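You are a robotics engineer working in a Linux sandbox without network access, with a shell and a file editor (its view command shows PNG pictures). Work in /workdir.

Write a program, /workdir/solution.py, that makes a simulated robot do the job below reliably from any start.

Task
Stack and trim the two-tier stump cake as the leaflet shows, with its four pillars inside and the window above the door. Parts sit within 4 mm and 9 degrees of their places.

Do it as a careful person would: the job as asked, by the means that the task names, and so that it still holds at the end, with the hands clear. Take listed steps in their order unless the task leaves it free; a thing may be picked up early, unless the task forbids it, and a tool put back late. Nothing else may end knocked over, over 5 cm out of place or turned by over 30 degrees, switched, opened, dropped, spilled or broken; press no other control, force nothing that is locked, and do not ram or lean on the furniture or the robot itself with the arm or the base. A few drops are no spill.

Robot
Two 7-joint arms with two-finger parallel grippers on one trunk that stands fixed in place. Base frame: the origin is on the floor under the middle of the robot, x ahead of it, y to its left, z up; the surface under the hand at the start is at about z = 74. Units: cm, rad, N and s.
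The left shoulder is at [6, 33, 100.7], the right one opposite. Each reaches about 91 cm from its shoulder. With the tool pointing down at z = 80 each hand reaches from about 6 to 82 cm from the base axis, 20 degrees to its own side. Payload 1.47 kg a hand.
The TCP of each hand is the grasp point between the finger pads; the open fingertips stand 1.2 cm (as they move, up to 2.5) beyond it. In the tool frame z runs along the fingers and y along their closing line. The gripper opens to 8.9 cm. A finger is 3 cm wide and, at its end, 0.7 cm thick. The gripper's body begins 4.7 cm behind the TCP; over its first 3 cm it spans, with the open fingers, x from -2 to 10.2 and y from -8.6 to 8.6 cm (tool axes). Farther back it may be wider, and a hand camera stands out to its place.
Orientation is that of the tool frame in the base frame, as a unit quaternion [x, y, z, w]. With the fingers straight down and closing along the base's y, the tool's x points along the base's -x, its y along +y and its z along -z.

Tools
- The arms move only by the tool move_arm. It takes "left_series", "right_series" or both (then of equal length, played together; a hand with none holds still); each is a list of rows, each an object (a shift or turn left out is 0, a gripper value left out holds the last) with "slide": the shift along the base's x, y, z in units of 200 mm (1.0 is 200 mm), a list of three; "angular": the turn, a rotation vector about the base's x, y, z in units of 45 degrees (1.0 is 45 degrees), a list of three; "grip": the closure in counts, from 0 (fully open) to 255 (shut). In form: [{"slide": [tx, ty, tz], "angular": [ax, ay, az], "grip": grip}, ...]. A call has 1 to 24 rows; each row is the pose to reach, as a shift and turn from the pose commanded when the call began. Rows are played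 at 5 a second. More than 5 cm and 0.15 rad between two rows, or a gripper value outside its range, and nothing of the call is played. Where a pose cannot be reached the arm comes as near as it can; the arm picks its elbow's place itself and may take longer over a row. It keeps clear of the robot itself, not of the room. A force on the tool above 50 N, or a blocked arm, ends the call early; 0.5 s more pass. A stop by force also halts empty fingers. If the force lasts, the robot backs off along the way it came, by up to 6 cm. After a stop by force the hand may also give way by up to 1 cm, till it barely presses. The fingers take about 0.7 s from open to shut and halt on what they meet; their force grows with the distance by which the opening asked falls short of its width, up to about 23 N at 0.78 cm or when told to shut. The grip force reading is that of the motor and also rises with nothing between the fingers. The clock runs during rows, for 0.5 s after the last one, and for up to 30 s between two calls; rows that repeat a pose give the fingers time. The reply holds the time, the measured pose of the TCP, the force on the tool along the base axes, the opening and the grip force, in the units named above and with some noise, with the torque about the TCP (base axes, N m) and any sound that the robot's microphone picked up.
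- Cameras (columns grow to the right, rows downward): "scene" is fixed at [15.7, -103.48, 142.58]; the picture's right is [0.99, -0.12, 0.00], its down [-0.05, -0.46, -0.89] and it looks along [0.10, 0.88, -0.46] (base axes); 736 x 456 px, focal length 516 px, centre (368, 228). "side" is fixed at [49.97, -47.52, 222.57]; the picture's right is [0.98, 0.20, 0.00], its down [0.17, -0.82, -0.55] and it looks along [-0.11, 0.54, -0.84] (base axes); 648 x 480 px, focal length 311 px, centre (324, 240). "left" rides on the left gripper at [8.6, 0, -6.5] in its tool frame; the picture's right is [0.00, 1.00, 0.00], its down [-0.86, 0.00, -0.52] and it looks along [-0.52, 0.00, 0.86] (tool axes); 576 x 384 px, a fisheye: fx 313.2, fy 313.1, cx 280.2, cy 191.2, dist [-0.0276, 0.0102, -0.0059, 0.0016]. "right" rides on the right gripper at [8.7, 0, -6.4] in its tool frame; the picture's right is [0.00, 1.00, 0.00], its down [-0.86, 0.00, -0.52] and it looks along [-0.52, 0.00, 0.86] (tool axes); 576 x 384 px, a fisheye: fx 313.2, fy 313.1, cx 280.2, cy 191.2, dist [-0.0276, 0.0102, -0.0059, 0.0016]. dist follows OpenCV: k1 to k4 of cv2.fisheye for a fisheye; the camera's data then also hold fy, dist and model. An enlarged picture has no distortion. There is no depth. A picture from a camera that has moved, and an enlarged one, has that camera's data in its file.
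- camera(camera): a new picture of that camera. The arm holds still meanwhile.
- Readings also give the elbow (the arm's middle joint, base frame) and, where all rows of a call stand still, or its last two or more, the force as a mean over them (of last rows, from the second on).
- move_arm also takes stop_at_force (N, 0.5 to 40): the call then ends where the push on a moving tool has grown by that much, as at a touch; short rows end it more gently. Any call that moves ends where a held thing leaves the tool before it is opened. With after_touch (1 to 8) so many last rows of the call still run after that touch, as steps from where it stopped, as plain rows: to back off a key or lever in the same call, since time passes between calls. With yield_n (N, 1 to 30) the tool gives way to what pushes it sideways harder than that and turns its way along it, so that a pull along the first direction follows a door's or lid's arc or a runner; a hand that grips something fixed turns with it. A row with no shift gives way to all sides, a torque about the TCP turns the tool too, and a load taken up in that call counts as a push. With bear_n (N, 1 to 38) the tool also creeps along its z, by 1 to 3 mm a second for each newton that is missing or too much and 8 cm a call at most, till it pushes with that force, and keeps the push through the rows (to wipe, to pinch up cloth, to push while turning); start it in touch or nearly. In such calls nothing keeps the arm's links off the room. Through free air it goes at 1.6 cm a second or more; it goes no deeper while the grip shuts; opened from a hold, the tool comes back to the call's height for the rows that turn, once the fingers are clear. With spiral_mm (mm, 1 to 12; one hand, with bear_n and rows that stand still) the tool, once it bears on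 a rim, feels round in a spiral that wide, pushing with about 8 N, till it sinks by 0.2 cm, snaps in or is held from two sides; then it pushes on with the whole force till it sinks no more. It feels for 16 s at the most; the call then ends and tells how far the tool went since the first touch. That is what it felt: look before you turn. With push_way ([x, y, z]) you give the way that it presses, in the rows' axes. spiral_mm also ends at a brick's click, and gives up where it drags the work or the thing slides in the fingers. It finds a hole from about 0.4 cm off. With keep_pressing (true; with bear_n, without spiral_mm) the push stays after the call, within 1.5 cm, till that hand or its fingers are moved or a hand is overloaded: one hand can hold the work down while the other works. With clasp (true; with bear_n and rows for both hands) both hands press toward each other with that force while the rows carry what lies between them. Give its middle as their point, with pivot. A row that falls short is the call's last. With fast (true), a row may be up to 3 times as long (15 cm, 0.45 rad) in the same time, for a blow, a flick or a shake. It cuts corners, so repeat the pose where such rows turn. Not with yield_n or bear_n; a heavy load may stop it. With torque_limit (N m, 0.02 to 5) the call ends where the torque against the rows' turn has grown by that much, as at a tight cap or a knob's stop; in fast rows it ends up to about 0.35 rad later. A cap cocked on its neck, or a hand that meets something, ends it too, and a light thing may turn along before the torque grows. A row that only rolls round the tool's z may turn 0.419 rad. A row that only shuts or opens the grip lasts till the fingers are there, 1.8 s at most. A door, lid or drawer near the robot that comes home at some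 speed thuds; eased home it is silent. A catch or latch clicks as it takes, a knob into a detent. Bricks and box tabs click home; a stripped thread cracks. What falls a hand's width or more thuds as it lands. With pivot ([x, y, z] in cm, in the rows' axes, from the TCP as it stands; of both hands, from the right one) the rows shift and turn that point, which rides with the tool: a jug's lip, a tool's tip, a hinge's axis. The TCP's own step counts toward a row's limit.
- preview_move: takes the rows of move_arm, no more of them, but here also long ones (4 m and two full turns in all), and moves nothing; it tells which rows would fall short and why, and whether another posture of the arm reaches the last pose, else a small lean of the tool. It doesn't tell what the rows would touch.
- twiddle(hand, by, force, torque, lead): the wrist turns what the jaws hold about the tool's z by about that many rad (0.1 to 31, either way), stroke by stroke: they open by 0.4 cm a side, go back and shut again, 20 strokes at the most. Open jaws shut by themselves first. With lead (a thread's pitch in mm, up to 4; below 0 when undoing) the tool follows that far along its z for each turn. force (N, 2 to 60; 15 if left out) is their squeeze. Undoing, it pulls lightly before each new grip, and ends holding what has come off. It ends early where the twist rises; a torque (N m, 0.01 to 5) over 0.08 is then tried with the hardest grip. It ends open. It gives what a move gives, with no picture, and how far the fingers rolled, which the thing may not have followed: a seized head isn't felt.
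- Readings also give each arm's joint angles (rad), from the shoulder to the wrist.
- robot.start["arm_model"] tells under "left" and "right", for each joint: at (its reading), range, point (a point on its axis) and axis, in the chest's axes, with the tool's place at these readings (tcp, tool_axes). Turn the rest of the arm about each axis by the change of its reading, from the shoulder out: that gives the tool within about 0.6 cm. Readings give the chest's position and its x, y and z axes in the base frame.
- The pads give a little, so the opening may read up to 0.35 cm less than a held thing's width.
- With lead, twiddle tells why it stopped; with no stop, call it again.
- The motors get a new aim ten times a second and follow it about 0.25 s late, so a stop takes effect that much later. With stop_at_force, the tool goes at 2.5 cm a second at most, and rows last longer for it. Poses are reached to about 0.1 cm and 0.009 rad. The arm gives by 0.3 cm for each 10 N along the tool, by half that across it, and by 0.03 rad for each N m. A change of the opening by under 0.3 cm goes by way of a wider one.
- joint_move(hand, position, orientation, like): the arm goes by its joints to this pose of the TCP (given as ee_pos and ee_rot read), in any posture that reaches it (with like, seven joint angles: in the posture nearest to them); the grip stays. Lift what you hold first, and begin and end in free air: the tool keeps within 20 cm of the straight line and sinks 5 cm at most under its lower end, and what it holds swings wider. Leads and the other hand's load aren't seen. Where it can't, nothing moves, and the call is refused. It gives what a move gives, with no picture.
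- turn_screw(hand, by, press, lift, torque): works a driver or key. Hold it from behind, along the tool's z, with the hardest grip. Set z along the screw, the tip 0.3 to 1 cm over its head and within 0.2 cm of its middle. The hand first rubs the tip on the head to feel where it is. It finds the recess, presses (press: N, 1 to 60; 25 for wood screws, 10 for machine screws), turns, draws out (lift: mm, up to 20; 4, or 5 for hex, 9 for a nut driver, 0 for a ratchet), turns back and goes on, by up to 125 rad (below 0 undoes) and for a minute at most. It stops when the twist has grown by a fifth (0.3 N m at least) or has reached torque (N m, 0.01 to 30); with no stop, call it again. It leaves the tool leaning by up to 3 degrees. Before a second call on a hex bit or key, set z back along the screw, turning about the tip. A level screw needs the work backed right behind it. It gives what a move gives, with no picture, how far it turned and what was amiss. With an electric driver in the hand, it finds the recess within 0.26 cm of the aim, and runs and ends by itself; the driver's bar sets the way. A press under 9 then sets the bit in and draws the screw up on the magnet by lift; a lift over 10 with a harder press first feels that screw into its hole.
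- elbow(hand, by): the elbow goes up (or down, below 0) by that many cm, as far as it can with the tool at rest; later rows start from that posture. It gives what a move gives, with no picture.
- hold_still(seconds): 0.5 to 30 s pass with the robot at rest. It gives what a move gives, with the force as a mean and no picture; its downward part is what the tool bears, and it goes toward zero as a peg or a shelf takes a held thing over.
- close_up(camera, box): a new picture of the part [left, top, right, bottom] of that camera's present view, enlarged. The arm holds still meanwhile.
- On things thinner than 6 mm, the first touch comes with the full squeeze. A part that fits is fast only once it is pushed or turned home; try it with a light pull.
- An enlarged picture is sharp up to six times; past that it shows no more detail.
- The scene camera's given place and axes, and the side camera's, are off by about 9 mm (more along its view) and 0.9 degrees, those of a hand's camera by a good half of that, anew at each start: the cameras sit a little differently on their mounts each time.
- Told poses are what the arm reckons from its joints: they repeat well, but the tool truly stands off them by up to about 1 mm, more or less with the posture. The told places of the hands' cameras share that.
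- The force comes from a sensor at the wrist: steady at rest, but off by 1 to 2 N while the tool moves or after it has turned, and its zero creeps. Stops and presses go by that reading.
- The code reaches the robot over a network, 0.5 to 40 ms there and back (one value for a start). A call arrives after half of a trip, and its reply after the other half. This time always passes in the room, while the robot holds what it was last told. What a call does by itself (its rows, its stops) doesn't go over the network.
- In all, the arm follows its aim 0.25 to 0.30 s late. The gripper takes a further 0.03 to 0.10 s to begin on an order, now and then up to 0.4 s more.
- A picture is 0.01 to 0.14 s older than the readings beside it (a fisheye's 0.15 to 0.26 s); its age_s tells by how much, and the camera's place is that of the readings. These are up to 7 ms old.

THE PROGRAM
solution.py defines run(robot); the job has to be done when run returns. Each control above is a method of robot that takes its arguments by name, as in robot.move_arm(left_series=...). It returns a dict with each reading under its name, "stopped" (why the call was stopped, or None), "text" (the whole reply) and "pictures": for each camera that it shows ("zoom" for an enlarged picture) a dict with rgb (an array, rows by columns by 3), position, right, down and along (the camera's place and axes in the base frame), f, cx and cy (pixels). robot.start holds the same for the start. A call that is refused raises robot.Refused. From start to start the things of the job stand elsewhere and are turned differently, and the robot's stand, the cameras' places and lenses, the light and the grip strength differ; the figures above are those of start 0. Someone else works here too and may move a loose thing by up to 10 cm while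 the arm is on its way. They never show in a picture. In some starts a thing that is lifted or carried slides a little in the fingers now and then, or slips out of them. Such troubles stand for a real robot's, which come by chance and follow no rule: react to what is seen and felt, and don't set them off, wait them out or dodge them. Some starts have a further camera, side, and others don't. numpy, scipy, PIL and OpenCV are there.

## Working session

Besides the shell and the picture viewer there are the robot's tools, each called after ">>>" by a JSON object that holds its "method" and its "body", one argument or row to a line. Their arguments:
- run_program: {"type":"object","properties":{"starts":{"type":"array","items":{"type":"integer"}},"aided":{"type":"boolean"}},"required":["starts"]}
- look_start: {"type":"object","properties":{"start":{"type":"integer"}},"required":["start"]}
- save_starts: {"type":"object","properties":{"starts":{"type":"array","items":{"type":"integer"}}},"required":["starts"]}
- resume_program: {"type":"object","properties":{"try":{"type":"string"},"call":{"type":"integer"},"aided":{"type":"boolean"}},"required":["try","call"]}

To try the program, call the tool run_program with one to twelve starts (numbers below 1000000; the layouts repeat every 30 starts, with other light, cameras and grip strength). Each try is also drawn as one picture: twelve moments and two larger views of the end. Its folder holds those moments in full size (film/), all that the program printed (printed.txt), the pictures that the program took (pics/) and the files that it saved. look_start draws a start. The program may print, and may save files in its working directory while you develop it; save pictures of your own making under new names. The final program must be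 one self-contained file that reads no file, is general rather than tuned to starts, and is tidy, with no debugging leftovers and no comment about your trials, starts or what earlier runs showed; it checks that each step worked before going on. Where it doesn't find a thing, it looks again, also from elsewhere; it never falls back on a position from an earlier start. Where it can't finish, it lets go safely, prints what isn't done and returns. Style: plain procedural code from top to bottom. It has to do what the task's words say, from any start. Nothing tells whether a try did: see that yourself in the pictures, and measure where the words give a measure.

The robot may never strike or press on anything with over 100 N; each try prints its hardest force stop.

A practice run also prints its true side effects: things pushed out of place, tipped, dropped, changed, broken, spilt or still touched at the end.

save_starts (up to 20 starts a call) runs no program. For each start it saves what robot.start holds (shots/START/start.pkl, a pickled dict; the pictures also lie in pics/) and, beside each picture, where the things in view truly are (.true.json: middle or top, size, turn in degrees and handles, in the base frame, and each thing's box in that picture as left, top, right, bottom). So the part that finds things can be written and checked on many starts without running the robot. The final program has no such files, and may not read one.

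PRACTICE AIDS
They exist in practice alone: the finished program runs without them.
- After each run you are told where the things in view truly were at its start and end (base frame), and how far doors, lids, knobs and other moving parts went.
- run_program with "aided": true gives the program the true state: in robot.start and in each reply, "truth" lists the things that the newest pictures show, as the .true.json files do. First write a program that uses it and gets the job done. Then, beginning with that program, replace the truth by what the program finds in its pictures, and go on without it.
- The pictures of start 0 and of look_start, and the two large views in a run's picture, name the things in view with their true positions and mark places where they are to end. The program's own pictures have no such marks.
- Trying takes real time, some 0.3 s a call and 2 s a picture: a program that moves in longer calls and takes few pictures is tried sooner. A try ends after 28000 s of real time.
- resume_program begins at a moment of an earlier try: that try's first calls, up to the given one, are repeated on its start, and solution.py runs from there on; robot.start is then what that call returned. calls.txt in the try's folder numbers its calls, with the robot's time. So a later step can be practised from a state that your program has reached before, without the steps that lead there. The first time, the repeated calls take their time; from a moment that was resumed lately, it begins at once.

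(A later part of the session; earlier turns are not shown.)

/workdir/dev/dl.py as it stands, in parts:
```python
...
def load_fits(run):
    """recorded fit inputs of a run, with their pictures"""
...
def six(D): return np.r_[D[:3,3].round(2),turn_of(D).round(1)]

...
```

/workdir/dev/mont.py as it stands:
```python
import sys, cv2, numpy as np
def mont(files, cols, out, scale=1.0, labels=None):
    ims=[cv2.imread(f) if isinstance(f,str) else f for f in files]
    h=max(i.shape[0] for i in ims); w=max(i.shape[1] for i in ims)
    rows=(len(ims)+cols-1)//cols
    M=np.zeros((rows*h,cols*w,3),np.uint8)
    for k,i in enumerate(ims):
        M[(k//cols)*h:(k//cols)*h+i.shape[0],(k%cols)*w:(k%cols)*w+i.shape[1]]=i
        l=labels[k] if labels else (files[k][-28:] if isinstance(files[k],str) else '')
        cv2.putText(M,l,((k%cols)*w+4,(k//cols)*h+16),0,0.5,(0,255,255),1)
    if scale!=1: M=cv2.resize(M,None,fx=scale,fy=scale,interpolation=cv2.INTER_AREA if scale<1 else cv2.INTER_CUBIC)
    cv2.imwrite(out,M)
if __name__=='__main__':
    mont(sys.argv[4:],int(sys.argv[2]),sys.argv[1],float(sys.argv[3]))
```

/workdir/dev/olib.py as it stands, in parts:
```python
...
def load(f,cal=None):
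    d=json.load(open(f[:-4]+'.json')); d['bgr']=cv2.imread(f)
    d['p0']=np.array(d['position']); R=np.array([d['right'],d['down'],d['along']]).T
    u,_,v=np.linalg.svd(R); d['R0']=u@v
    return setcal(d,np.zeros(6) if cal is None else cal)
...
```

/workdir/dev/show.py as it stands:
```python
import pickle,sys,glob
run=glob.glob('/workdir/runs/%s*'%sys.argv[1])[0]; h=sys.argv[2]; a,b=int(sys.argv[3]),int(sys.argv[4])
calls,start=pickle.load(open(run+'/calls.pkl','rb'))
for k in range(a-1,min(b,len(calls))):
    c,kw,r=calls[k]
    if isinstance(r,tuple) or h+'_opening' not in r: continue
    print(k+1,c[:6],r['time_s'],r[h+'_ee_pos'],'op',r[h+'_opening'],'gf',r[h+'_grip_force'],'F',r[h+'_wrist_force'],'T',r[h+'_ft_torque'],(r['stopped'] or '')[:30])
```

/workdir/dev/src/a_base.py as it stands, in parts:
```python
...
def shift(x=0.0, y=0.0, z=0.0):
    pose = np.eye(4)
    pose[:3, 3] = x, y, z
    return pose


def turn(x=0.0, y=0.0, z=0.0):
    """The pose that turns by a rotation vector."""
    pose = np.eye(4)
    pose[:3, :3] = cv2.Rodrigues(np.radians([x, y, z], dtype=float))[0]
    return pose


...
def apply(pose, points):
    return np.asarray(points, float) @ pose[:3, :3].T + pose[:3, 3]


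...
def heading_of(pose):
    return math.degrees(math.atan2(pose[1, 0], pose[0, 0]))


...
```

View /workdir/pics/m1.png

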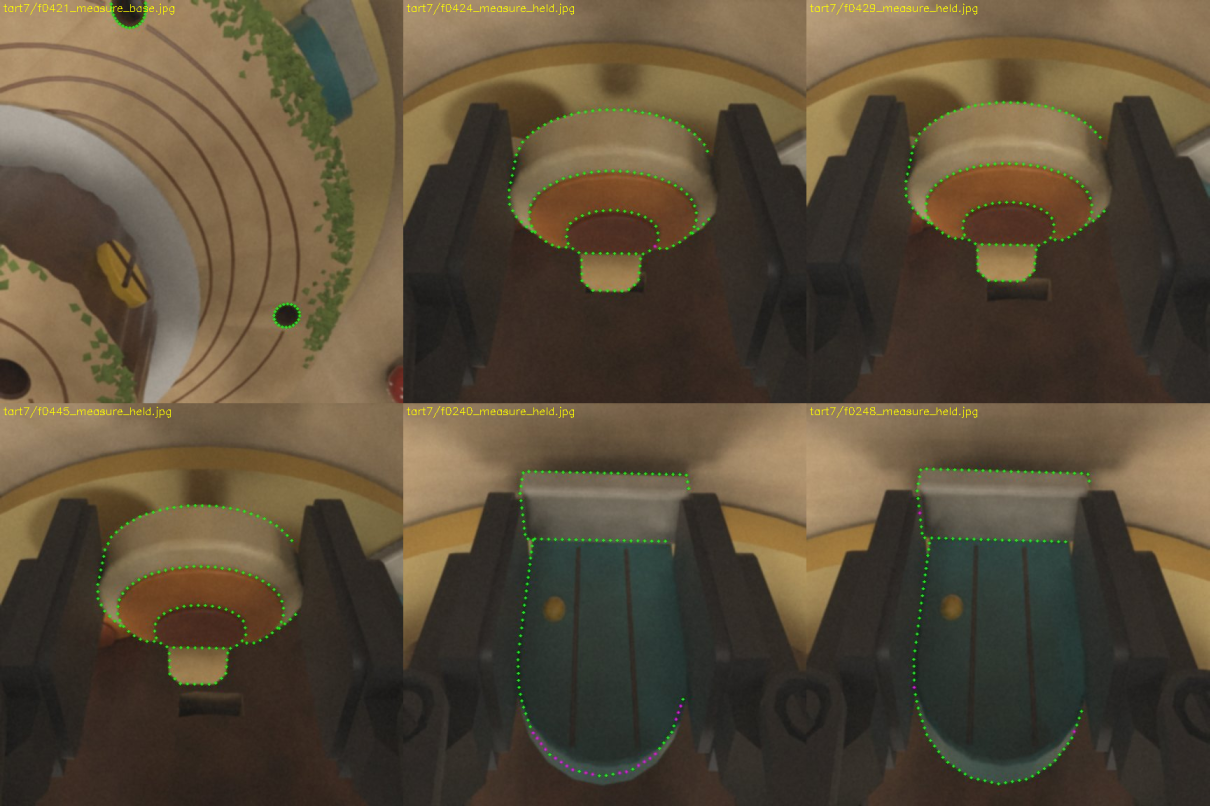

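```bash
cd /workdir/dev && cat > t13.py <<'E'
from dl import *
def truth_of(c):
    t=c[2].get('truth') if not isinstance(c[2],tuple) else None
    return (t['things'] if isinstance(t,dict) else t) or []
acc={}
for run in sorted(glob.glob('/workdir/runs/015*'))+['/workdir/runs/012_start5']:
    calls,_=pickle.load(open(run+'/calls.pkl','rb')); last={}
    for c in calls[-120:]:
        if c[0] not in('camera','close_up'): continue
        T=truth_of(c); cake=[t for t in T if t['name'].startswith('large')]
        if not cake: continue
        C=shift(*cake[0]['centre'][:2],84.2)@turn(z=cake[0]['yaw'])
        for t in T:
            if 'fungus' in t['name'] or 'fairy' in t['name']:
                p=apply(inv(C),t['centre']); a=math.degrees(math.atan2(p[0],-p[1]))
                if norm(p[:2])<10: last[round(a/22.5)]=(a,norm(p[:2]),p[2],(t['yaw']-cake[0]['yaw']+180)%360-180,t['tilt'])
    for k,v in last.items(): acc.setdefault(k,[]).append(v)
for k,v in sorted(acc.items()): print(k,len(v),np.mean(v,0).round(2),np.std(v,0).round(2))
calls,_=pickle.load(open('/workdir/runs/015_start7/calls.pkl','rb'))
for n in(421,424,429,433,437,445,456,523):
    T=truth_of(calls[n-1]); r=calls[n-1][2]
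    f=[t for t in T if 'fungus' in t['name'] and t['centre'][2]>79]; cake=[t for t in T if t['name'].startswith('large')]
    u=np.array([-.7071,.7071])
    if f and cake: print(n,f[0]['centre'],f[0]['yaw'],cake[0]['centre'],'lat true %.2f'%((np.array(f[0]['centre'][:2])-cake[0]['centre'][:2])@u),'tool lat %.2f'%((np.array(r['left_ee_pos'][:2])-cake[0]['centre'][:2])@u))
for f in load_fits('015_start7'):
    if 415<f['n']<460: print(f['n'],f['who'],f['out'][:3,3].round(2),round(heading_of(f['out']),2),six(inv(f['axes'] if f['axes'] is not None else f['pose'])@f['out']@inv(f['pose'])@(f['axes'] if f['axes'] is not None else f['pose'])))
E
python3 t13.py; grep -h "calibrate ->" ../runs/015*/log.txt | sed 's/  */ /g' | cut -d' ' -f6- | paste - -
```

```text
-3 1 [-58.86   5.61  11.9   59.     5.  ] [0. 0. 0. 0. 0.]
-2 10 [-44.96   8.56  -2.25 -40.5    4.1 ] [ 0.38  2.81  4.65 13.5   3.3 ]
0 11 [ 0.16  9.36 -6.4   0.09  0.  ] [0.51 0.13 0.   0.51 0.  ]
2 10 [45.25  9.52 -3.2  45.2   3.  ] [0.38 0.03 0.   0.4  0.  ]
3 11 [68.    9.5  -6.   67.64  3.  ] [0.45 0.04 0.   0.48 0.  ]
right [54.75, 4.52, 84.22] h-175.8 t0.0 mount [-0.42, 0.71, -0.34, 0.4, 0.2, 0.0]	left [54.7, 4.41, 84.16] h-175.8 t0.0 mount [-0.06, -0.09, -0.24, 0.1, 0.1, -0.2]
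right [46.46, -4.84, 84.22] h-92.2 t0.0 mount [-0.32, 0.45, 0.43, 0.4, -0.1, -0.1]	left [46.32, -4.93, 84.15] h-92.0 t0.0 mount [0.2, -0.1, 0.17, 0.5, -0.3, 0.1]
right [58.18, 6.19, 84.24] h-88.2 t0.0 mount [0.77, 0.1, -0.95, -0.6, -0.4, -0.4]	left [58.39, 6.23, 84.19] h-88.2 t0.0 mount [-0.53, -0.46, -0.78, -0.3, -0.4, 0.2]
right [62.67, 4.91, 84.29] h-89.6 t0.0 mount [0.3, 0.34, -0.7, -0.2, 0.3, -0.2]	left [62.62, 5.04, 84.13] h-89.7 t0.0 mount [0.12, -0.12, 0.21, -0.3, -0.1, 0.4]
right [53.91, 3.84, 84.19] h-88.5 t0.0 mount [0.28, 0.02, 0.27, 0.2, -0.0, 0.3]	left [53.97, 3.97, 84.19] h-88.3 t0.0 mount [-0.94, -0.67, 1.45, 0.6, 0.1, 0.1]
right [61.94, 5.69, 84.22] h-87.0 t0.0 mount [0.05, -0.43, -1.52, -0.3, 0.1, -0.1]	left [61.92, 5.67, 84.14] h-87.2 t0.0 mount [-0.11, -0.79, 0.55, -0.2, 0.0, -0.1]
right [59.83, 3.89, 84.19] h-90.5 t0.0 mount [0.36, -0.38, -0.48, 0.1, -0.0, 0.2]	left [59.81, 3.99, 84.13] h-90.6 t0.0 mount [-0.43, 0.29, 0.35, -0.2, 0.4, 0.2]
right [52.53, -9.92, 84.22] h-89.9 t0.0 mount [0.11, -0.25, 0.14, 0.5, 0.2, 0.0]	left [52.59, -9.98, 84.21] h-90.2 t0.0 mount [0.36, -0.15, 0.43, 0.1, 0.0, -0.1]
right [52.05, 0.03, 84.21] h-88.9 t0.0 mount [0.57, 0.18, 0.04, -0.2, 0.5, -0.1]	left [51.9, -0.02, 84.18] h-89.2 t0.0 mount [-0.11, 0.53, 0.0, -0.1, -0.5, -0.4]
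right [51.94, 3.67, 84.22] h-90.1 t0.0 mount [0.69, -0.22, 0.01, 0.2, 0.3, -0.2]	left [51.98, 3.72, 83.93] h-89.7 t0.0 mount [-0.04, 0.28, 1.0, -0.2, 0.1, -0.9]Traceback (most recent call last):
  File "/workdir/dev/t13.py", line 24, in <module>
    if f and cake: print(n,f[0]['centre'],f[0]['yaw'],cake[0]['centre'],'lat true %.2f'%((np.array(f[0]['centre'][:2])-cake[0]['centre'][:2])@u),'tool lat %.2f'%((np.array(r['left_ee_pos'][:2])-cake[0]['centre'][:2])@u))
                                                                                                                                                                            ~^^^^^^^^^^^^^^^
KeyError: 'left_ee_pos'
```

```bash
cd /workdir/dev && python3 - <<'E'
s=open('t13.py').read()
s=s.replace("r=calls[n-1][2]","r=calls[n-2][2]").replace("if norm(p[:2])<10:","if 9<norm(p[:2])<10:")
open('t13.py','w').write(s)
E
python3 t13.py; python3 show.py 015_start7 left 422 434 | cut -c1-130
```

```text
-2 9 [-44.95   9.49  -3.8  -45.     3.  ] [0.4  0.04 0.   0.   0.  ]
0 11 [ 0.16  9.36 -6.4   0.09  0.  ] [0.51 0.13 0.   0.51 0.  ]
2 10 [45.25  9.52 -3.2  45.2   3.  ] [0.38 0.03 0.   0.4  0.  ]
3 11 [68.    9.5  -6.   67.64  3.  ] [0.45 0.04 0.   0.48 0.  ]
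421 [49.1, 8.4, 96.0] -31.0 [51.8, 3.6, 79.1] lat true 5.30 tool lat 4.81
424 [42.5, -5.9, 81.7] -45.0 [51.8, 3.6, 79.1] lat true -0.14 tool lat -0.27
429 [42.9, -5.7, 80.9] -45.0 [51.8, 3.6, 79.1] lat true -0.28 tool lat -0.39
433 [43.0, -5.5, 81.1] -45.0 [51.8, 3.6, 79.1] lat true -0.21 tool lat -0.35
437 [42.9, -5.7, 80.8] -45.0 [51.8, 3.6, 79.1] lat true -0.28 tool lat -0.44
445 [42.9, -5.8, 80.6] -45.0 [51.8, 3.6, 79.1] lat true -0.35 tool lat -0.44
456 [42.5, -6.0, 81.6] -45.0 [51.8, 3.6, 79.1] lat true -0.21 tool lat -0.30
523 [42.4, -6.0, 81.8] -44.0 [51.8, 3.6, 79.1] lat true -0.14 tool lat -0.25
421 measure_base [51.9   3.71 84.33] -89.66 [-0.08 -0.05  0.01 -0.    0.    0.4 ]
424 measure_held [42.61 -5.69 81.74] -43.77 [-0.12  0.13 -0.15 -0.   -0.2  -0.2 ]
424 measure_held+ [42.58 -5.72 81.79] -43.78 [-0.09  0.14 -0.2  -0.1   0.1  -0.1 ]
429 measure_held [43.05 -5.43 80.97] -44.48 [-0.01  0.02  0.   -0.    0.    0.1 ]
433 measure_held [43.11 -5.27 81.13] -43.97 [ 0.02  0.02  0.02 -0.    0.    0.  ]
437 measure_held [43.03 -5.49 80.85] -44.13 [-0.01 -0.01 -0.01 -0.   -0.    0.  ]
441 measure_held [42.92 -5.42 81.29] -44.09 [-0.02  0.01 -0.02  0.   -0.1  -0.  ]
445 measure_held [43.01 -5.52 80.67] -44.18 [ 0.02 -0.02  0.02  0.    0.1   0.1 ]
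453 measure_base [51.86  3.7  84.33] -89.65 [ 0.01 -0.04  0.01 -0.    0.    0.  ]
456 measure_held [42.6  -5.77 81.68] -43.9 [ 0.02 -0.03  0.01  0.   -0.   -0.  ]
422 move_a 663.0 [41.39, -7.18, 95.43] op 4.48 gf 13.2 F [-0.3, 0.3, 0.0] T [-0.06, -0.06, 0.0] 
423 move_a 665.4 [41.38, -7.2, 83.38] op 4.48 gf 13.1 F [-0.6, 0.3, -0.1] T [-0.06, -0.09, 0.0] 
425 move_a 666.4 [41.49, -7.17, 82.57] op 4.48 gf 13.6 F [-0.2, 0.0, -0.3] T [-0.01, -0.04, 0.01] 
426 move_a 667.3 [41.9, -6.77, 82.6] op 4.48 gf 13.2 F [0.1, 0.1, -0.3] T [0.0, -0.01, 0.0] 
427 move_a 669.7 [42.34, -6.39, 82.59] op 4.48 gf 13.5 F [-1.1, 0.2, 0.0] T [-0.01, 0.0, 0.02] stopped in row 9 (left hand): 
428 move_a 671.3 [41.84, -6.91, 82.57] op 4.48 gf 13.4 F [0.1, 0.0, -0.1] T [0.01, 0.03, 0.0] 
430 move_a 672.2 [41.95, -6.78, 82.79] op 4.48 gf 13.3 F [-0.1, -0.1, -0.4] T [0.02, -0.03, 0.0] 
431 move_a 675.4 [42.42, -6.16, 82.73] op 4.48 gf 14.4 F [-0.7, 0.8, -0.1] T [-0.01, 0.05, 0.05] stopped in row 13 (left hand):
432 move_a 677.0 [41.94, -6.76, 82.75] op 4.48 gf 13.2 F [0.0, 0.0, 0.0] T [-0.02, 0.01, -0.01] 
434 move_a 677.9 [41.95, -6.75, 82.43] op 4.48 gf 12.9 F [0.4, -0.1, -0.3] T [0.03, 0.06, 0.02] 
```

```bash
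cd /workdir/dev && wc -l src/*.py && cat src/a_base.py src/b_vision.py
```

```text
  218 src/a_base.py
  212 src/b_vision.py
  301 src/c_arm.py
  341 src/d_find.py
  549 src/e_task.py
 1621 total
"""Stack and trim the two-tier stump cake.

The hand cameras are calibrated on the cake's holes. Each part is then found by its colour,
measured by fitting its outline, gripped, measured again in the fingers, felt into its hole
or slot and checked in a picture. Units are cm, N and degrees; joint angles are in rad.
A pose is a 4 x 4 matrix, a shape is a list of convex solids.
"""
import itertools
import math

import cv2
import numpy as np
from numpy.linalg import inv, norm
from scipy import ndimage
from scipy.optimize import least_squares
from scipy.spatial import ConvexHull
from scipy.spatial.transform import Rotation

HANDS = ("right", "left")
state = {}


# ---------------------------------------------------------------- poses and solids

def shift(x=0.0, y=0.0, z=0.0):
    pose = np.eye(4)
    pose[:3, 3] = x, y, z
    return pose


def turn(x=0.0, y=0.0, z=0.0):
    """The pose that turns by a rotation vector."""
    pose = np.eye(4)
    pose[:3, :3] = cv2.Rodrigues(np.radians([x, y, z], dtype=float))[0]
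    return pose


def turn_of(pose):
    return np.degrees(Rotation.from_matrix(pose[..., :3, :3]).as_rotvec())


def motion(six):
    return shift(*six[:3]) @ turn(*six[3:6])


def apply(pose, points):
    return np.asarray(points, float) @ pose[:3, :3].T + pose[:3, 3]


def tilt_of(pose):
    return math.degrees(math.acos(np.clip(pose[2, 2], -1, 1)))


def heading_of(pose):
    return math.degrees(math.atan2(pose[1, 0], pose[0, 0]))


def aim(heading, pitch=0.0, roll=0.0):
    """Fingers down, the camera looking toward heading, the fingers leaning that way by pitch."""
    return turn(z=heading) @ turn(y=-pitch) @ turn(x=roll) @ np.diag([-1.0, 1, -1, 1])


def box(xs, ys, zs):
    return np.array(list(itertools.product(xs, ys, zs)), float)


def lathe(profile, x=0.0, y=0.0, sides=24):
    """Corners of a round body, from (radius, height) pairs."""
    angles = np.arange(sides) * 2 * math.pi / sides
    return np.array([(x + r * math.cos(a), y + r * math.sin(a), z) for r, z in profile for a in angles])


def shelf(half_width, half_depth, middle, layers):
    """Corners of an elliptic plate that is cut off at y = 0, from (height, inset) pairs."""
    cut = math.asin(-middle / half_depth)
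    return np.array([((half_width - inset) * math.cos(a), middle + (half_depth - inset) * math.sin(a), z)
                     for a in np.linspace(math.pi - cut, 2 * math.pi + cut, 20) for z, inset in layers])


def arch(layers):
    """Corners of the door's round-topped plate, from (depth, inset) pairs."""
    return np.array([corner for y, inset in layers for a in np.linspace(0, math.pi, 11)
                     for corner in (((1.78 - inset) * math.cos(a), y, z)
                                    for z in (inset - 2.71, 0.69 + (1.78 - inset) * math.sin(a)))])


def solid(colour, *corners, sharp=True):
    """A convex solid. The outline of a sharp one is exact enough to be fitted to pictures."""
    corners = np.vstack(corners)
    middle = (corners.min(0) + corners.max(0)) / 2
    return dict(colour=colour, corners=corners, sharp=sharp, middle=middle,
                size=norm(corners - middle, axis=1).max(),
                planes=np.unique(ConvexHull(corners).equations.round(5), axis=0))


def hole(x, y, z, radius):
    return solid("dark", lathe([(radius, z), (radius, z + 0.005)], x, y))


def moved(piece, change):
    return solid(piece["colour"], apply(change, piece["corners"]), sharp=piece["sharp"])


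def placed(shape, pose):
    return [(pose, piece) for piece in shape]


def cast(bodies, eye, rays):
    """For each ray, the index of the first of the placed solids that it meets, and how far away."""
    first, far = np.full(len(rays), -1), np.full(len(rays), np.inf)
    for index, (pose, piece) in enumerate(bodies):
        origin = (eye - pose[:3, 3]) @ pose[:3, :3]
        to_middle = piece["middle"] - origin
        along = rays @ (pose[:3, :3] @ to_middle)
        near = np.flatnonzero(along ** 2 > to_middle @ to_middle - piece["size"] ** 2)
        if len(near):
            normals, offsets = piece["planes"][:, :3], piece["planes"][:, 3]
            slope = rays[near] @ (pose[:3, :3] @ normals.T) + 1e-12
            meet = -(normals @ origin + offsets) / slope
            enter = np.where(slope < 0, meet, -np.inf).max(1)
            hit = (enter > 0) & (enter < far[near]) & (enter < np.where(slope > 0, meet, np.inf).min(1))
            first[near[hit]], far[near[hit]] = index, enter[hit]
    return first, far


def clearance(points, bodies, radii=0.0, enough=4.0):
    """The least distance, up to enough, between some points or balls and the placed solids."""
    least = enough
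    radii = np.broadcast_to(radii, len(points))
    low, high = (points - radii[:, None]).min(0), (points + radii[:, None]).max(0)
    for pose, piece in bodies:
        middle = pose[:3, :3] @ piece["middle"] + pose[:3, 3]
        if norm(middle - np.clip(middle, low, high)) > piece["size"] + least:
            continue
        near = ((points - middle) ** 2).sum(1) < (piece["size"] + max(least, 0) + radii) ** 2
        if near.any():
            local = (points[near] - pose[:3, 3]) @ pose[:3, :3]
            outside = (local @ piece["planes"][:, :3].T + piece["planes"][:, 3]).max(1)
            least = min(least, (outside - radii[near]).min())
    return least


def skin(piece, spacing):
    """Points spread over the surface of a solid."""
    found = [piece["corners"]]
    for a, b, c in piece["corners"][ConvexHull(piece["corners"]).simplices]:
        n = math.ceil(2 * max(norm(a - b), norm(b - c), norm(c - a)) / spacing)
        found.append([a + (b - a) * i / n + (c - a) * j / n for i in range(n + 1) for j in range(n + 1 - i)])
    found = np.vstack(found)
    first = np.unique(np.floor(found / spacing), axis=0, return_index=True)[1]
    return found[np.union1d(first, np.arange(len(piece["corners"])))]


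# ---------------------------------------------------------------- shapes of the things

CAKE_HEIGHT = 10.2
PILLAR_HOLES = [(-2.103, 4.208), (2.103, 4.208), (-2.103, 0.0), (2.103, 0.0)]
TOADSTOOL_HOLES = [(-5.205, -5.413), (5.011, -5.611)]
CANDLE_HOLES = [(0.0, -1.4), (-2.4, 0.4), (2.4, 0.4)]
DOOR_SLOT = shift(0, -9.3, -6.2)
FUNGUS_SLOTS = [turn(z=angle) @ shift(0, -radius, height)
                for angle, radius, height in ((68.0, 9.35, -6.06), (45.5, 9.3, -3.33), (-45.5, 9.22, -3.87))]
TIER_SEAT = shift(0, 2.104, 0.15)
TIER_HEIGHT = 6.3
RACK_PLACES = {"pillar": [(x, 2.8) for x in (-7.8, -2.6, 2.6, 7.8)], "candle": [(x, -2.8) for x in (-3.0, 1.0, 5.0)]}
RACK_FLOOR, RACK_TOP = 0.5, 2.8

TAB = [solid("plain", box((-0.78, 0.78), (0, 2.32), zs), box((-0.48, 0.48), (2.78,), zs), sharp=sharp)
       for zs, sharp in (((0.21, 0.23), True), ((-0.21, 0.21), False), ((-0.23, -0.21), True))]
SHAPES = {
    "cake": [solid("plain", lathe([(9.35, -9), (9.35, 0)], sides=40), sharp=False),
             solid("plain", lathe([(13, -CAKE_HEIGHT), (13, -9)], sides=48), sharp=False)]
    + [hole(x, y, 0, 1.09) for x, y in PILLAR_HOLES] + [hole(x, y, 0, 0.46) for x, y in TOADSTOOL_HOLES],
    "tier": [solid("white", lathe([(6, 0.28), (6, 0.3)], sides=64)),
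             solid("plain", lathe([(6, 0), (6, 0.28)], sides=32), sharp=False),
             solid("plain", lathe([(4.47, 0.3), (4.47, TIER_HEIGHT)], sides=32), sharp=False)]
    + [hole(x, y, TIER_HEIGHT, 0.625) for x, y in CANDLE_HOLES],
    "pillar": [solid("white", lathe([(0.8, 0), (0.9, 0.1), (0.9, 9.05), (0.8, 9.15)])),
               hole(0, 0, 9.15, 0.68), hole(0, 0, -0.005, 0.68)],
    "candle": [solid("yellow", lathe([(0.33, 0), (0.45, 0.3), (0.45, 7.0), (0.25, 7.5)], sides=16)),
               solid("plain", lathe([(0.07, 7.5), (0.07, 8.25)], sides=6))],
    "door": [solid("teal", arch(((0, 0.06), (-0.06, 0), (-0.94, 0), (-1, 0.06)))),
             solid("plain", box((-1.95, 1.95), (-2.72, -1.06), (-2.7, -2.07)))] + TAB,
    "fungus": [solid("orange", shelf(1.9, 1.43, -1.01, ((0.61, 0), (0.74, 0)))),
               solid("rust", shelf(1.06, 0.8, -0.56, ((0.74, 0), (0.88, 0)))),
               solid("plain", shelf(2.38, 1.79, -1.27, ((-0.55, 0.05), (-0.5, 0), (0.48, 0), (0.61, 0.13))))] + TAB,
    "toadstool": [solid("red", lathe([(1.38, 2.19), (1.61, 2.44), (1.58, 2.89), (1.39, 3.39), (0.89, 3.79), (0.1, 3.93)])),
                  solid("white", lathe([(0.81, 0), (0.86, 0.5), (0.62, 2.19)], sides=16)),
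                  solid("plain", lathe([(0.06, -2.13), (0.28, -1.71), (0.28, 0)], sides=12))],
    "rack": [solid("plain", box((-11.5, 11.5), (-5, 5), (0, RACK_TOP)))],
    "ring": [solid("plain", lathe([(4.3, 0), (4.3, 4)]), sharp=False)],
    "room": [solid("table", box((-60, 20), (-150, 150), (-5, 0))),
             solid("wall", box((19.5, 25), (-150, 150), (0, 100))),
             solid("wall", box((0, 20), (-21.5, 21.5), (0,)), box((18.3, 20), (-21.5, 21.5), (27,)))],
}

FULL_OPEN = 8.88
FINGER = [solid("hand", box((-1.55, 1.55), (0, 0.85), (0,)), box((-1.55, 1.55), (0, 1.55), (-1.6, -4.1))),
          solid("hand", box((-1.45, 1.45), (0, 1.9), (-4.1,)), box((-1.45, 1.45), (0, 4.4), (-8.3, -9.5)))]
PALM = [solid("hand", box((-2.3, 2.3), (-5, 5), (-4.7,)), box((-3.8, 3.8), (-5.2, 5.2), (-9, -16))),
        solid("hand", box((7.2, 11), (-1.6, 1.6), (-10, -6.3)), box((3, 8), (-1.6, 1.6), (-13,))),
        solid("hand", box((-5.8, -3), (-1.7, 1.7), (-12.2, -7.8)))]
FINGER_SKIN = np.vstack([skin(FINGER[0], 0.6), skin(FINGER[1], 1.3)])
PALM_SKIN = np.vstack([skin(piece, 1.6) for piece in PALM])
LENS = np.array([[0, -0.8562, -0.5167, 8.65], [1, 0, 0, 0], [0, -0.5167, 0.8562, -6.45], [0, 0, 0, 1]])


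def fingertip(opening):
    """How far the fingertips stand beyond the TCP: they swing on links."""
    return math.sqrt(5.5 ** 2 - (3.5465 - (FULL_OPEN - opening) / 2) ** 2) - 3.004


def finger_poses(opening):
    return [turn(z=side) @ shift(0, opening / 2, fingertip(opening)) for side in (0, 180)]


def hand_skin(opening):
    return np.vstack([PALM_SKIN] + [apply(pose, FINGER_SKIN) for pose in finger_poses(opening)])


# ---------------------------------------------------------------- pictures

# Ranges of log red/green, log green/blue (both against the table's) and log brightness.
COLOURS = {
    "red": ((0.40, 2.0), (-0.50, 0.05), (-2.5, 2.0)),
    "orange": ((0.16, 0.55), (0.17, 0.90), (-1.2, 2.0)),
    "rust": ((0.17, 0.52), (-0.10, 0.19), (-1.0, 2.0)),
    "teal": ((-1.50, -0.24), (-0.50, -0.02), (-2.5, 2.0)),
    "yellow": ((-0.03, 0.17), (0.24, 1.20), (-1.0, 2.0)),
    "moss": ((-0.50, -0.12), (0.08, 0.90), (-1.5, 2.0)),
    "white": ((-0.22, -0.04), (-0.38, -0.10), (-0.65, 2.0)),
}


def project(pic, points):
    x, y, z = np.moveaxis((np.asarray(points, float) - pic["pose"][:3, 3]) @ pic["pose"][:3, :3], -1, 0)
    if pic["dist"] is None:
        gain = 1 / np.maximum(z, 1e-3)
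    else:
        radius = np.hypot(x, y) + 1e-9
        angle = np.arctan2(radius, z)
        gain = angle * np.polyval(pic["dist"], angle ** 2) / radius
    return np.stack([x * gain, y * gain], -1) * pic["f"] + pic["centre"]


def rays_of(pic, pixels):
    flat = (np.asarray(pixels, float) - pic["centre"]) / pic["f"]
    radius = norm(flat, axis=-1, keepdims=True) + 1e-9
    angle = np.arctan(radius)
    if pic["dist"] is not None:
        for _ in range(6):
            angle = radius / np.polyval(pic["dist"], angle ** 2)
    return np.concatenate([flat / radius * np.sin(angle), np.cos(angle)], -1) @ pic["pose"][:3, :3].T


def sample(image, pixels, outside=0.0):
    pixels = np.clip(pixels, -1e4, 1e4).astype(np.float32)
    return cv2.remap(image, pixels[..., 0], pixels[..., 1], cv2.INTER_LINEAR,
                     borderMode=cv2.BORDER_CONSTANT, borderValue=(outside,) * 3)


def within(pic, pixels, border=2):
    return ((pixels > border) & (pixels < np.array(pic["rgb"].shape[1::-1]) - 1 - border)).all(-1)


def tints(rgb):
    red, green, blue = np.moveaxis(np.log(rgb + 8), -1, 0)
    bright = np.log(rgb.mean(-1) + 8)
    return np.stack([red - green, green - blue, bright - np.percentile(bright, 65)], -1).astype(np.float32)


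def likeness(pic, colour, shaded=False):
    """How much each pixel has a colour, from 0 to 1. With shaded, its brightness doesn't count."""
    if (colour, shaded) not in pic:
        tint = tints(pic["rgb"]) - state["table tint"][pic["hand"]]
        low, high = np.array(COLOURS[colour]).T
        inside = np.minimum(tint - low, high - tint) / (0.06, 0.08, 0.3) + 0.5
        pic[colour, shaded] = inside.clip(0, 1)[..., :2 if shaded else 3].prod(-1).astype(np.float32)
    return pic[colour, shaded]


def read_picture(hand, raw, tool, opening):
    """A camera's picture with its calibrated pose and the hand's own fingers as they stood."""
    told = np.eye(4)
    told[:3] = np.array([raw["right"], raw["down"], raw["along"], raw["position"]], float).T
    told[:3, :3] = Rotation.from_matrix(told[:3, :3]).as_matrix()
    told[:3, 3] += state["offset"][hand]
    fisheye = raw.get("dist") is not None and np.any(raw["dist"])
    return dict(hand=hand, told=told, pose=told @ state["mount"][hand], tool=tool,
                rgb=cv2.GaussianBlur(np.asarray(raw["rgb"], np.float32), (0, 0), 0.6 if fisheye else 1.0),
                f=np.array([raw["f"], raw.get("fy", raw["f"]) if fisheye else raw["f"]]),
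                centre=np.array([raw["cx"], raw["cy"]]) - 0.5,
                dist=np.r_[raw["dist"][::-1], 1.0] if fisheye else None,
                fingers=[body for pose in finger_poses(opening) for body in placed(FINGER, tool @ pose)]
                + placed(PALM[:1], tool))


def table_tint(pic):
    """The commonest tint of the surface in front of a hand camera."""
    xs, ys = np.meshgrid(np.arange(0, 28, 0.5), np.arange(-30, 30, 0.5))
    pixels = project(pic, np.stack([xs + pic["pose"][0, 3], ys + pic["pose"][1, 3], xs * 0 + state["table"]], -1))
    seen = sample(tints(pic["rgb"]), pixels)[within(pic, pixels)]
    seen = seen[seen[:, 2] > -0.5, :2]
    tint = np.median(seen[seen[:, 1] > np.percentile(seen[:, 1], 30)], axis=0)
    for width in (0.08, 0.05, 0.04):
        tint = np.median(seen[norm(seen - tint, axis=1) < width], axis=0)
    return np.r_[tint, 0.0]


# ---------------------------------------------------------------- fitting a shape to pictures

def outline(pic, shape, pose, others):
    """Points on the visible outlines of a shape, their outward normals in the picture, their solids."""
    scale = pic["f"][0] / norm(apply(pose, shape[0]["middle"]) - pic["pose"][:3, 3])
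    points, normals, owners = [], [], []
    for index, piece in enumerate(shape):
        if piece["sharp"]:
            flat = project(pic, apply(pose, piece["corners"]))
            ring = cv2.convexHull(flat.astype(np.float32), returnPoints=False)[:, 0]
            sides = flat[np.roll(ring, -1)] - flat[ring]
            lengths = norm(sides, axis=1) + 1e-9
            at = np.linspace(0, lengths.sum(), int(np.clip(lengths.sum() / scale / 0.16, 12, 200)), endpoint=False)
            side = np.searchsorted(np.cumsum(lengths), at, side="right")
            rest = ((np.cumsum(lengths)[side] - at) / lengths[side])[:, None]
            points.append(piece["corners"][ring[side]] * rest + piece["corners"][np.roll(ring, -1)[side]] * (1 - rest))
            normals.append(sides[side, ::-1] * (1, -1) / lengths[side, None])
            owners.append(np.full(len(at), index))
    points, normals, owners = np.vstack(points), np.vstack(normals), np.concatenate(owners)
    pixels, eye = project(pic, apply(pose, points)), pic["pose"][:3, 3]
    bodies = placed(shape, pose) + others + pic["fingers"]
    inner = cast(bodies, eye, rays_of(pic, pixels - normals * 0.04 * scale))[0]
    outer, outer_far = cast(bodies, eye, rays_of(pic, pixels + normals * 0.1 * scale))
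    hidden = (outer >= len(shape)) & (outer_far < norm(apply(pose, points) - eye, axis=1) - 0.5)
    keep = (inner == owners) & (outer != owners) & ~hidden & within(pic, pixels, 4)
    return points[keep], normals[keep], owners[keep], scale


def find_edges(pic, shape, pose, others, reach):
    """For each outline point, the picture's best edge within reach along its normal, and its strength."""
    points, normals, owners, scale = outline(pic, shape, pose, others)
    if not len(points):
        return None
    pixels = project(pic, apply(pose, points))
    blur = max(1.0, reach * scale / 14)
    gap, span = round(2.5 * blur), max(reach * scale, 2.0)
    steps = np.arange(-math.ceil(span) - gap, math.ceil(span) + gap + 1)
    lines = pixels[:, None] + normals[:, None] * steps[:, None]
    beside = normals[:, None, ::-1] * (1, -1) * max(1.0, 0.04 * scale)
    rgb = sum(sample(pic["rgb"], lines + k * beside) for k in (-1, 0, 1)) / 3
    rise = ndimage.gaussian_filter1d(rgb, blur, axis=1, order=1, mode="nearest")
    slope = norm(rise, axis=2)
    contrast = slope * (blur + 1) * 2.5 / (rgb.mean(2) + 25) * within(pic, lines, gap)
    worth = contrast / (contrast + 0.15)
    for index in np.unique(owners):
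        mine, colour = owners == index, shape[index]["colour"]
        if colour == "dark":
            worth[mine] *= np.where(rise[mine].sum(2) > 0, 1, 0.1)
        elif colour in COLOURS:
            like = ndimage.gaussian_filter1d(sample(likeness(pic, colour, True), lines[mine]), blur, axis=1)
            worth[mine] *= (0.25 + 0.75 * np.roll(like, gap, 1)) * (1 - 0.6 * np.roll(like, -gap, 1))
    worth *= (slope >= np.roll(slope, 1, 1)) & (slope >= np.roll(slope, -1, 1)) & (abs(steps) <= span)
    best = (worth * np.exp(-0.7 * (steps / span) ** 2)).argmax(1).clip(1, len(steps) - 2)
    before, peak, after = (slope[np.arange(len(best)), best + k] for k in (-1, 0, 1))
    where = steps[best] + (0.5 * (before - after) / np.minimum(before - 2 * peak + after, -1e-6)).clip(-0.5, 0.5)
    return dict(pic=pic, points=points, normals=normals / scale, found=pixels + normals * where[:, None],
                worth=worth[np.arange(len(best)), best])


def misfit(edges, world):
    return ((project(edges["pic"], world) - edges["found"]) * edges["normals"]).sum(1)


def fit(pics, shape, pose, sigma, others=(), reach=0.6, axes=None):
    """Moves a pose till the shape's outline lies on the pictures' edges.

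    sigma tells how far the pose may be off along and about the given axes (else its own).
    Returns the pose and the share of the visible outline that has an edge.
    """
    axes = pose if axes is None else axes
    start, six, stiff = inv(axes) @ pose, np.zeros(6), 1 / np.array(sigma, float) ** 2
    reaches = [max(0.12, reach * 0.68 ** k) for k in range(math.ceil(math.log(reach / 0.12) / 0.385) + 2)]
    for reach in reaches:
        seen = [edges for pic in pics if (edges := find_edges(pic, shape, pose, list(others), reach))]
        if not seen:
            return pose, 0.0
        trust = min(1, 30 / sum(len(edges["points"]) for edges in seen)) / (0.02 + 0.15 * reach) ** 2
        for _ in range(4):
            normal, push = np.diag(stiff), -stiff * six
            for edges in seen:
                world = apply(pose, edges["points"])
                error = misfit(edges, world)
                slope = np.stack([misfit(edges, world + 0.01 * axis) - error for axis in axes[:3, :3].T], 1) / 0.01
                rows = np.hstack([slope, np.radians(np.cross(apply(inv(axes), world) - six[:3], slope))])
                weight = trust * edges["worth"] / (1 + (error / (0.3 * reach)) ** 2)
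                normal += rows.T @ (rows * weight[:, None])
                push -= rows.T @ (error * weight)
            step = np.linalg.solve(normal, push)
            six = np.r_[six[:3] + step[:3], turn_of(turn(*step[3:]) @ turn(*six[3:]))]
            pose = axes @ motion(six) @ start
    good = np.concatenate([(abs(misfit(e, apply(pose, e["points"]))) < 0.07) * np.minimum(1, e["worth"] / 0.25)
                           for e in seen])
    return pose, good.sum() / max(len(good), 20)


def best_fit(pics, shape, pose, sigma, others, axes, starts):
    """Fits from the given pose and, if that is poor, from some (shift, turn) starts around it."""
    best, handicap = fit(pics, shape, pose, sigma, others, 0.6, axes), 0.08
    for start in starts if best[1] < 0.85 else ():
        other = fit(pics, shape, axes @ motion(start) @ inv(axes) @ pose, sigma, others, 0.6, axes)
        if other[1] > best[1] + handicap:
            best, handicap = other, 0.0
    return best


def colour_match(pics, shape, pose, others=(), around=None):
    """Overlap, from 0 to 1, of the pixels that have the shape's colours and those that should."""
    corners = apply(pose, np.vstack([piece["corners"] for piece in shape]))
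    both = either = 1e-6
    for pic in pics:
        flat = project(pic, corners if around is None else around)
        xs, ys = np.meshgrid(*[np.linspace(low, high, 36) for low, high in zip(flat.min(0), flat.max(0))])
        pixels = np.stack([xs, ys], -1).reshape(1, -1, 2)
        first = cast(placed(shape, pose) + list(others) + pic["fingers"], pic["pose"][:3, 3], rays_of(pic, pixels[0]))[0]
        shown = (first < len(shape)) & within(pic, pixels[0])
        for colour in {piece["colour"] for piece in shape} & set(COLOURS):
            like = sample(likeness(pic, colour), pixels)[0] * shown
            should = np.isin(first, [i for i, piece in enumerate(shape) if piece["colour"] == colour]) & shown
            both += like[should].sum()
            either += should.sum() + (0 if colour == "white" else like[~should].sum())
    return both / either if either > 10 else 0.0
```

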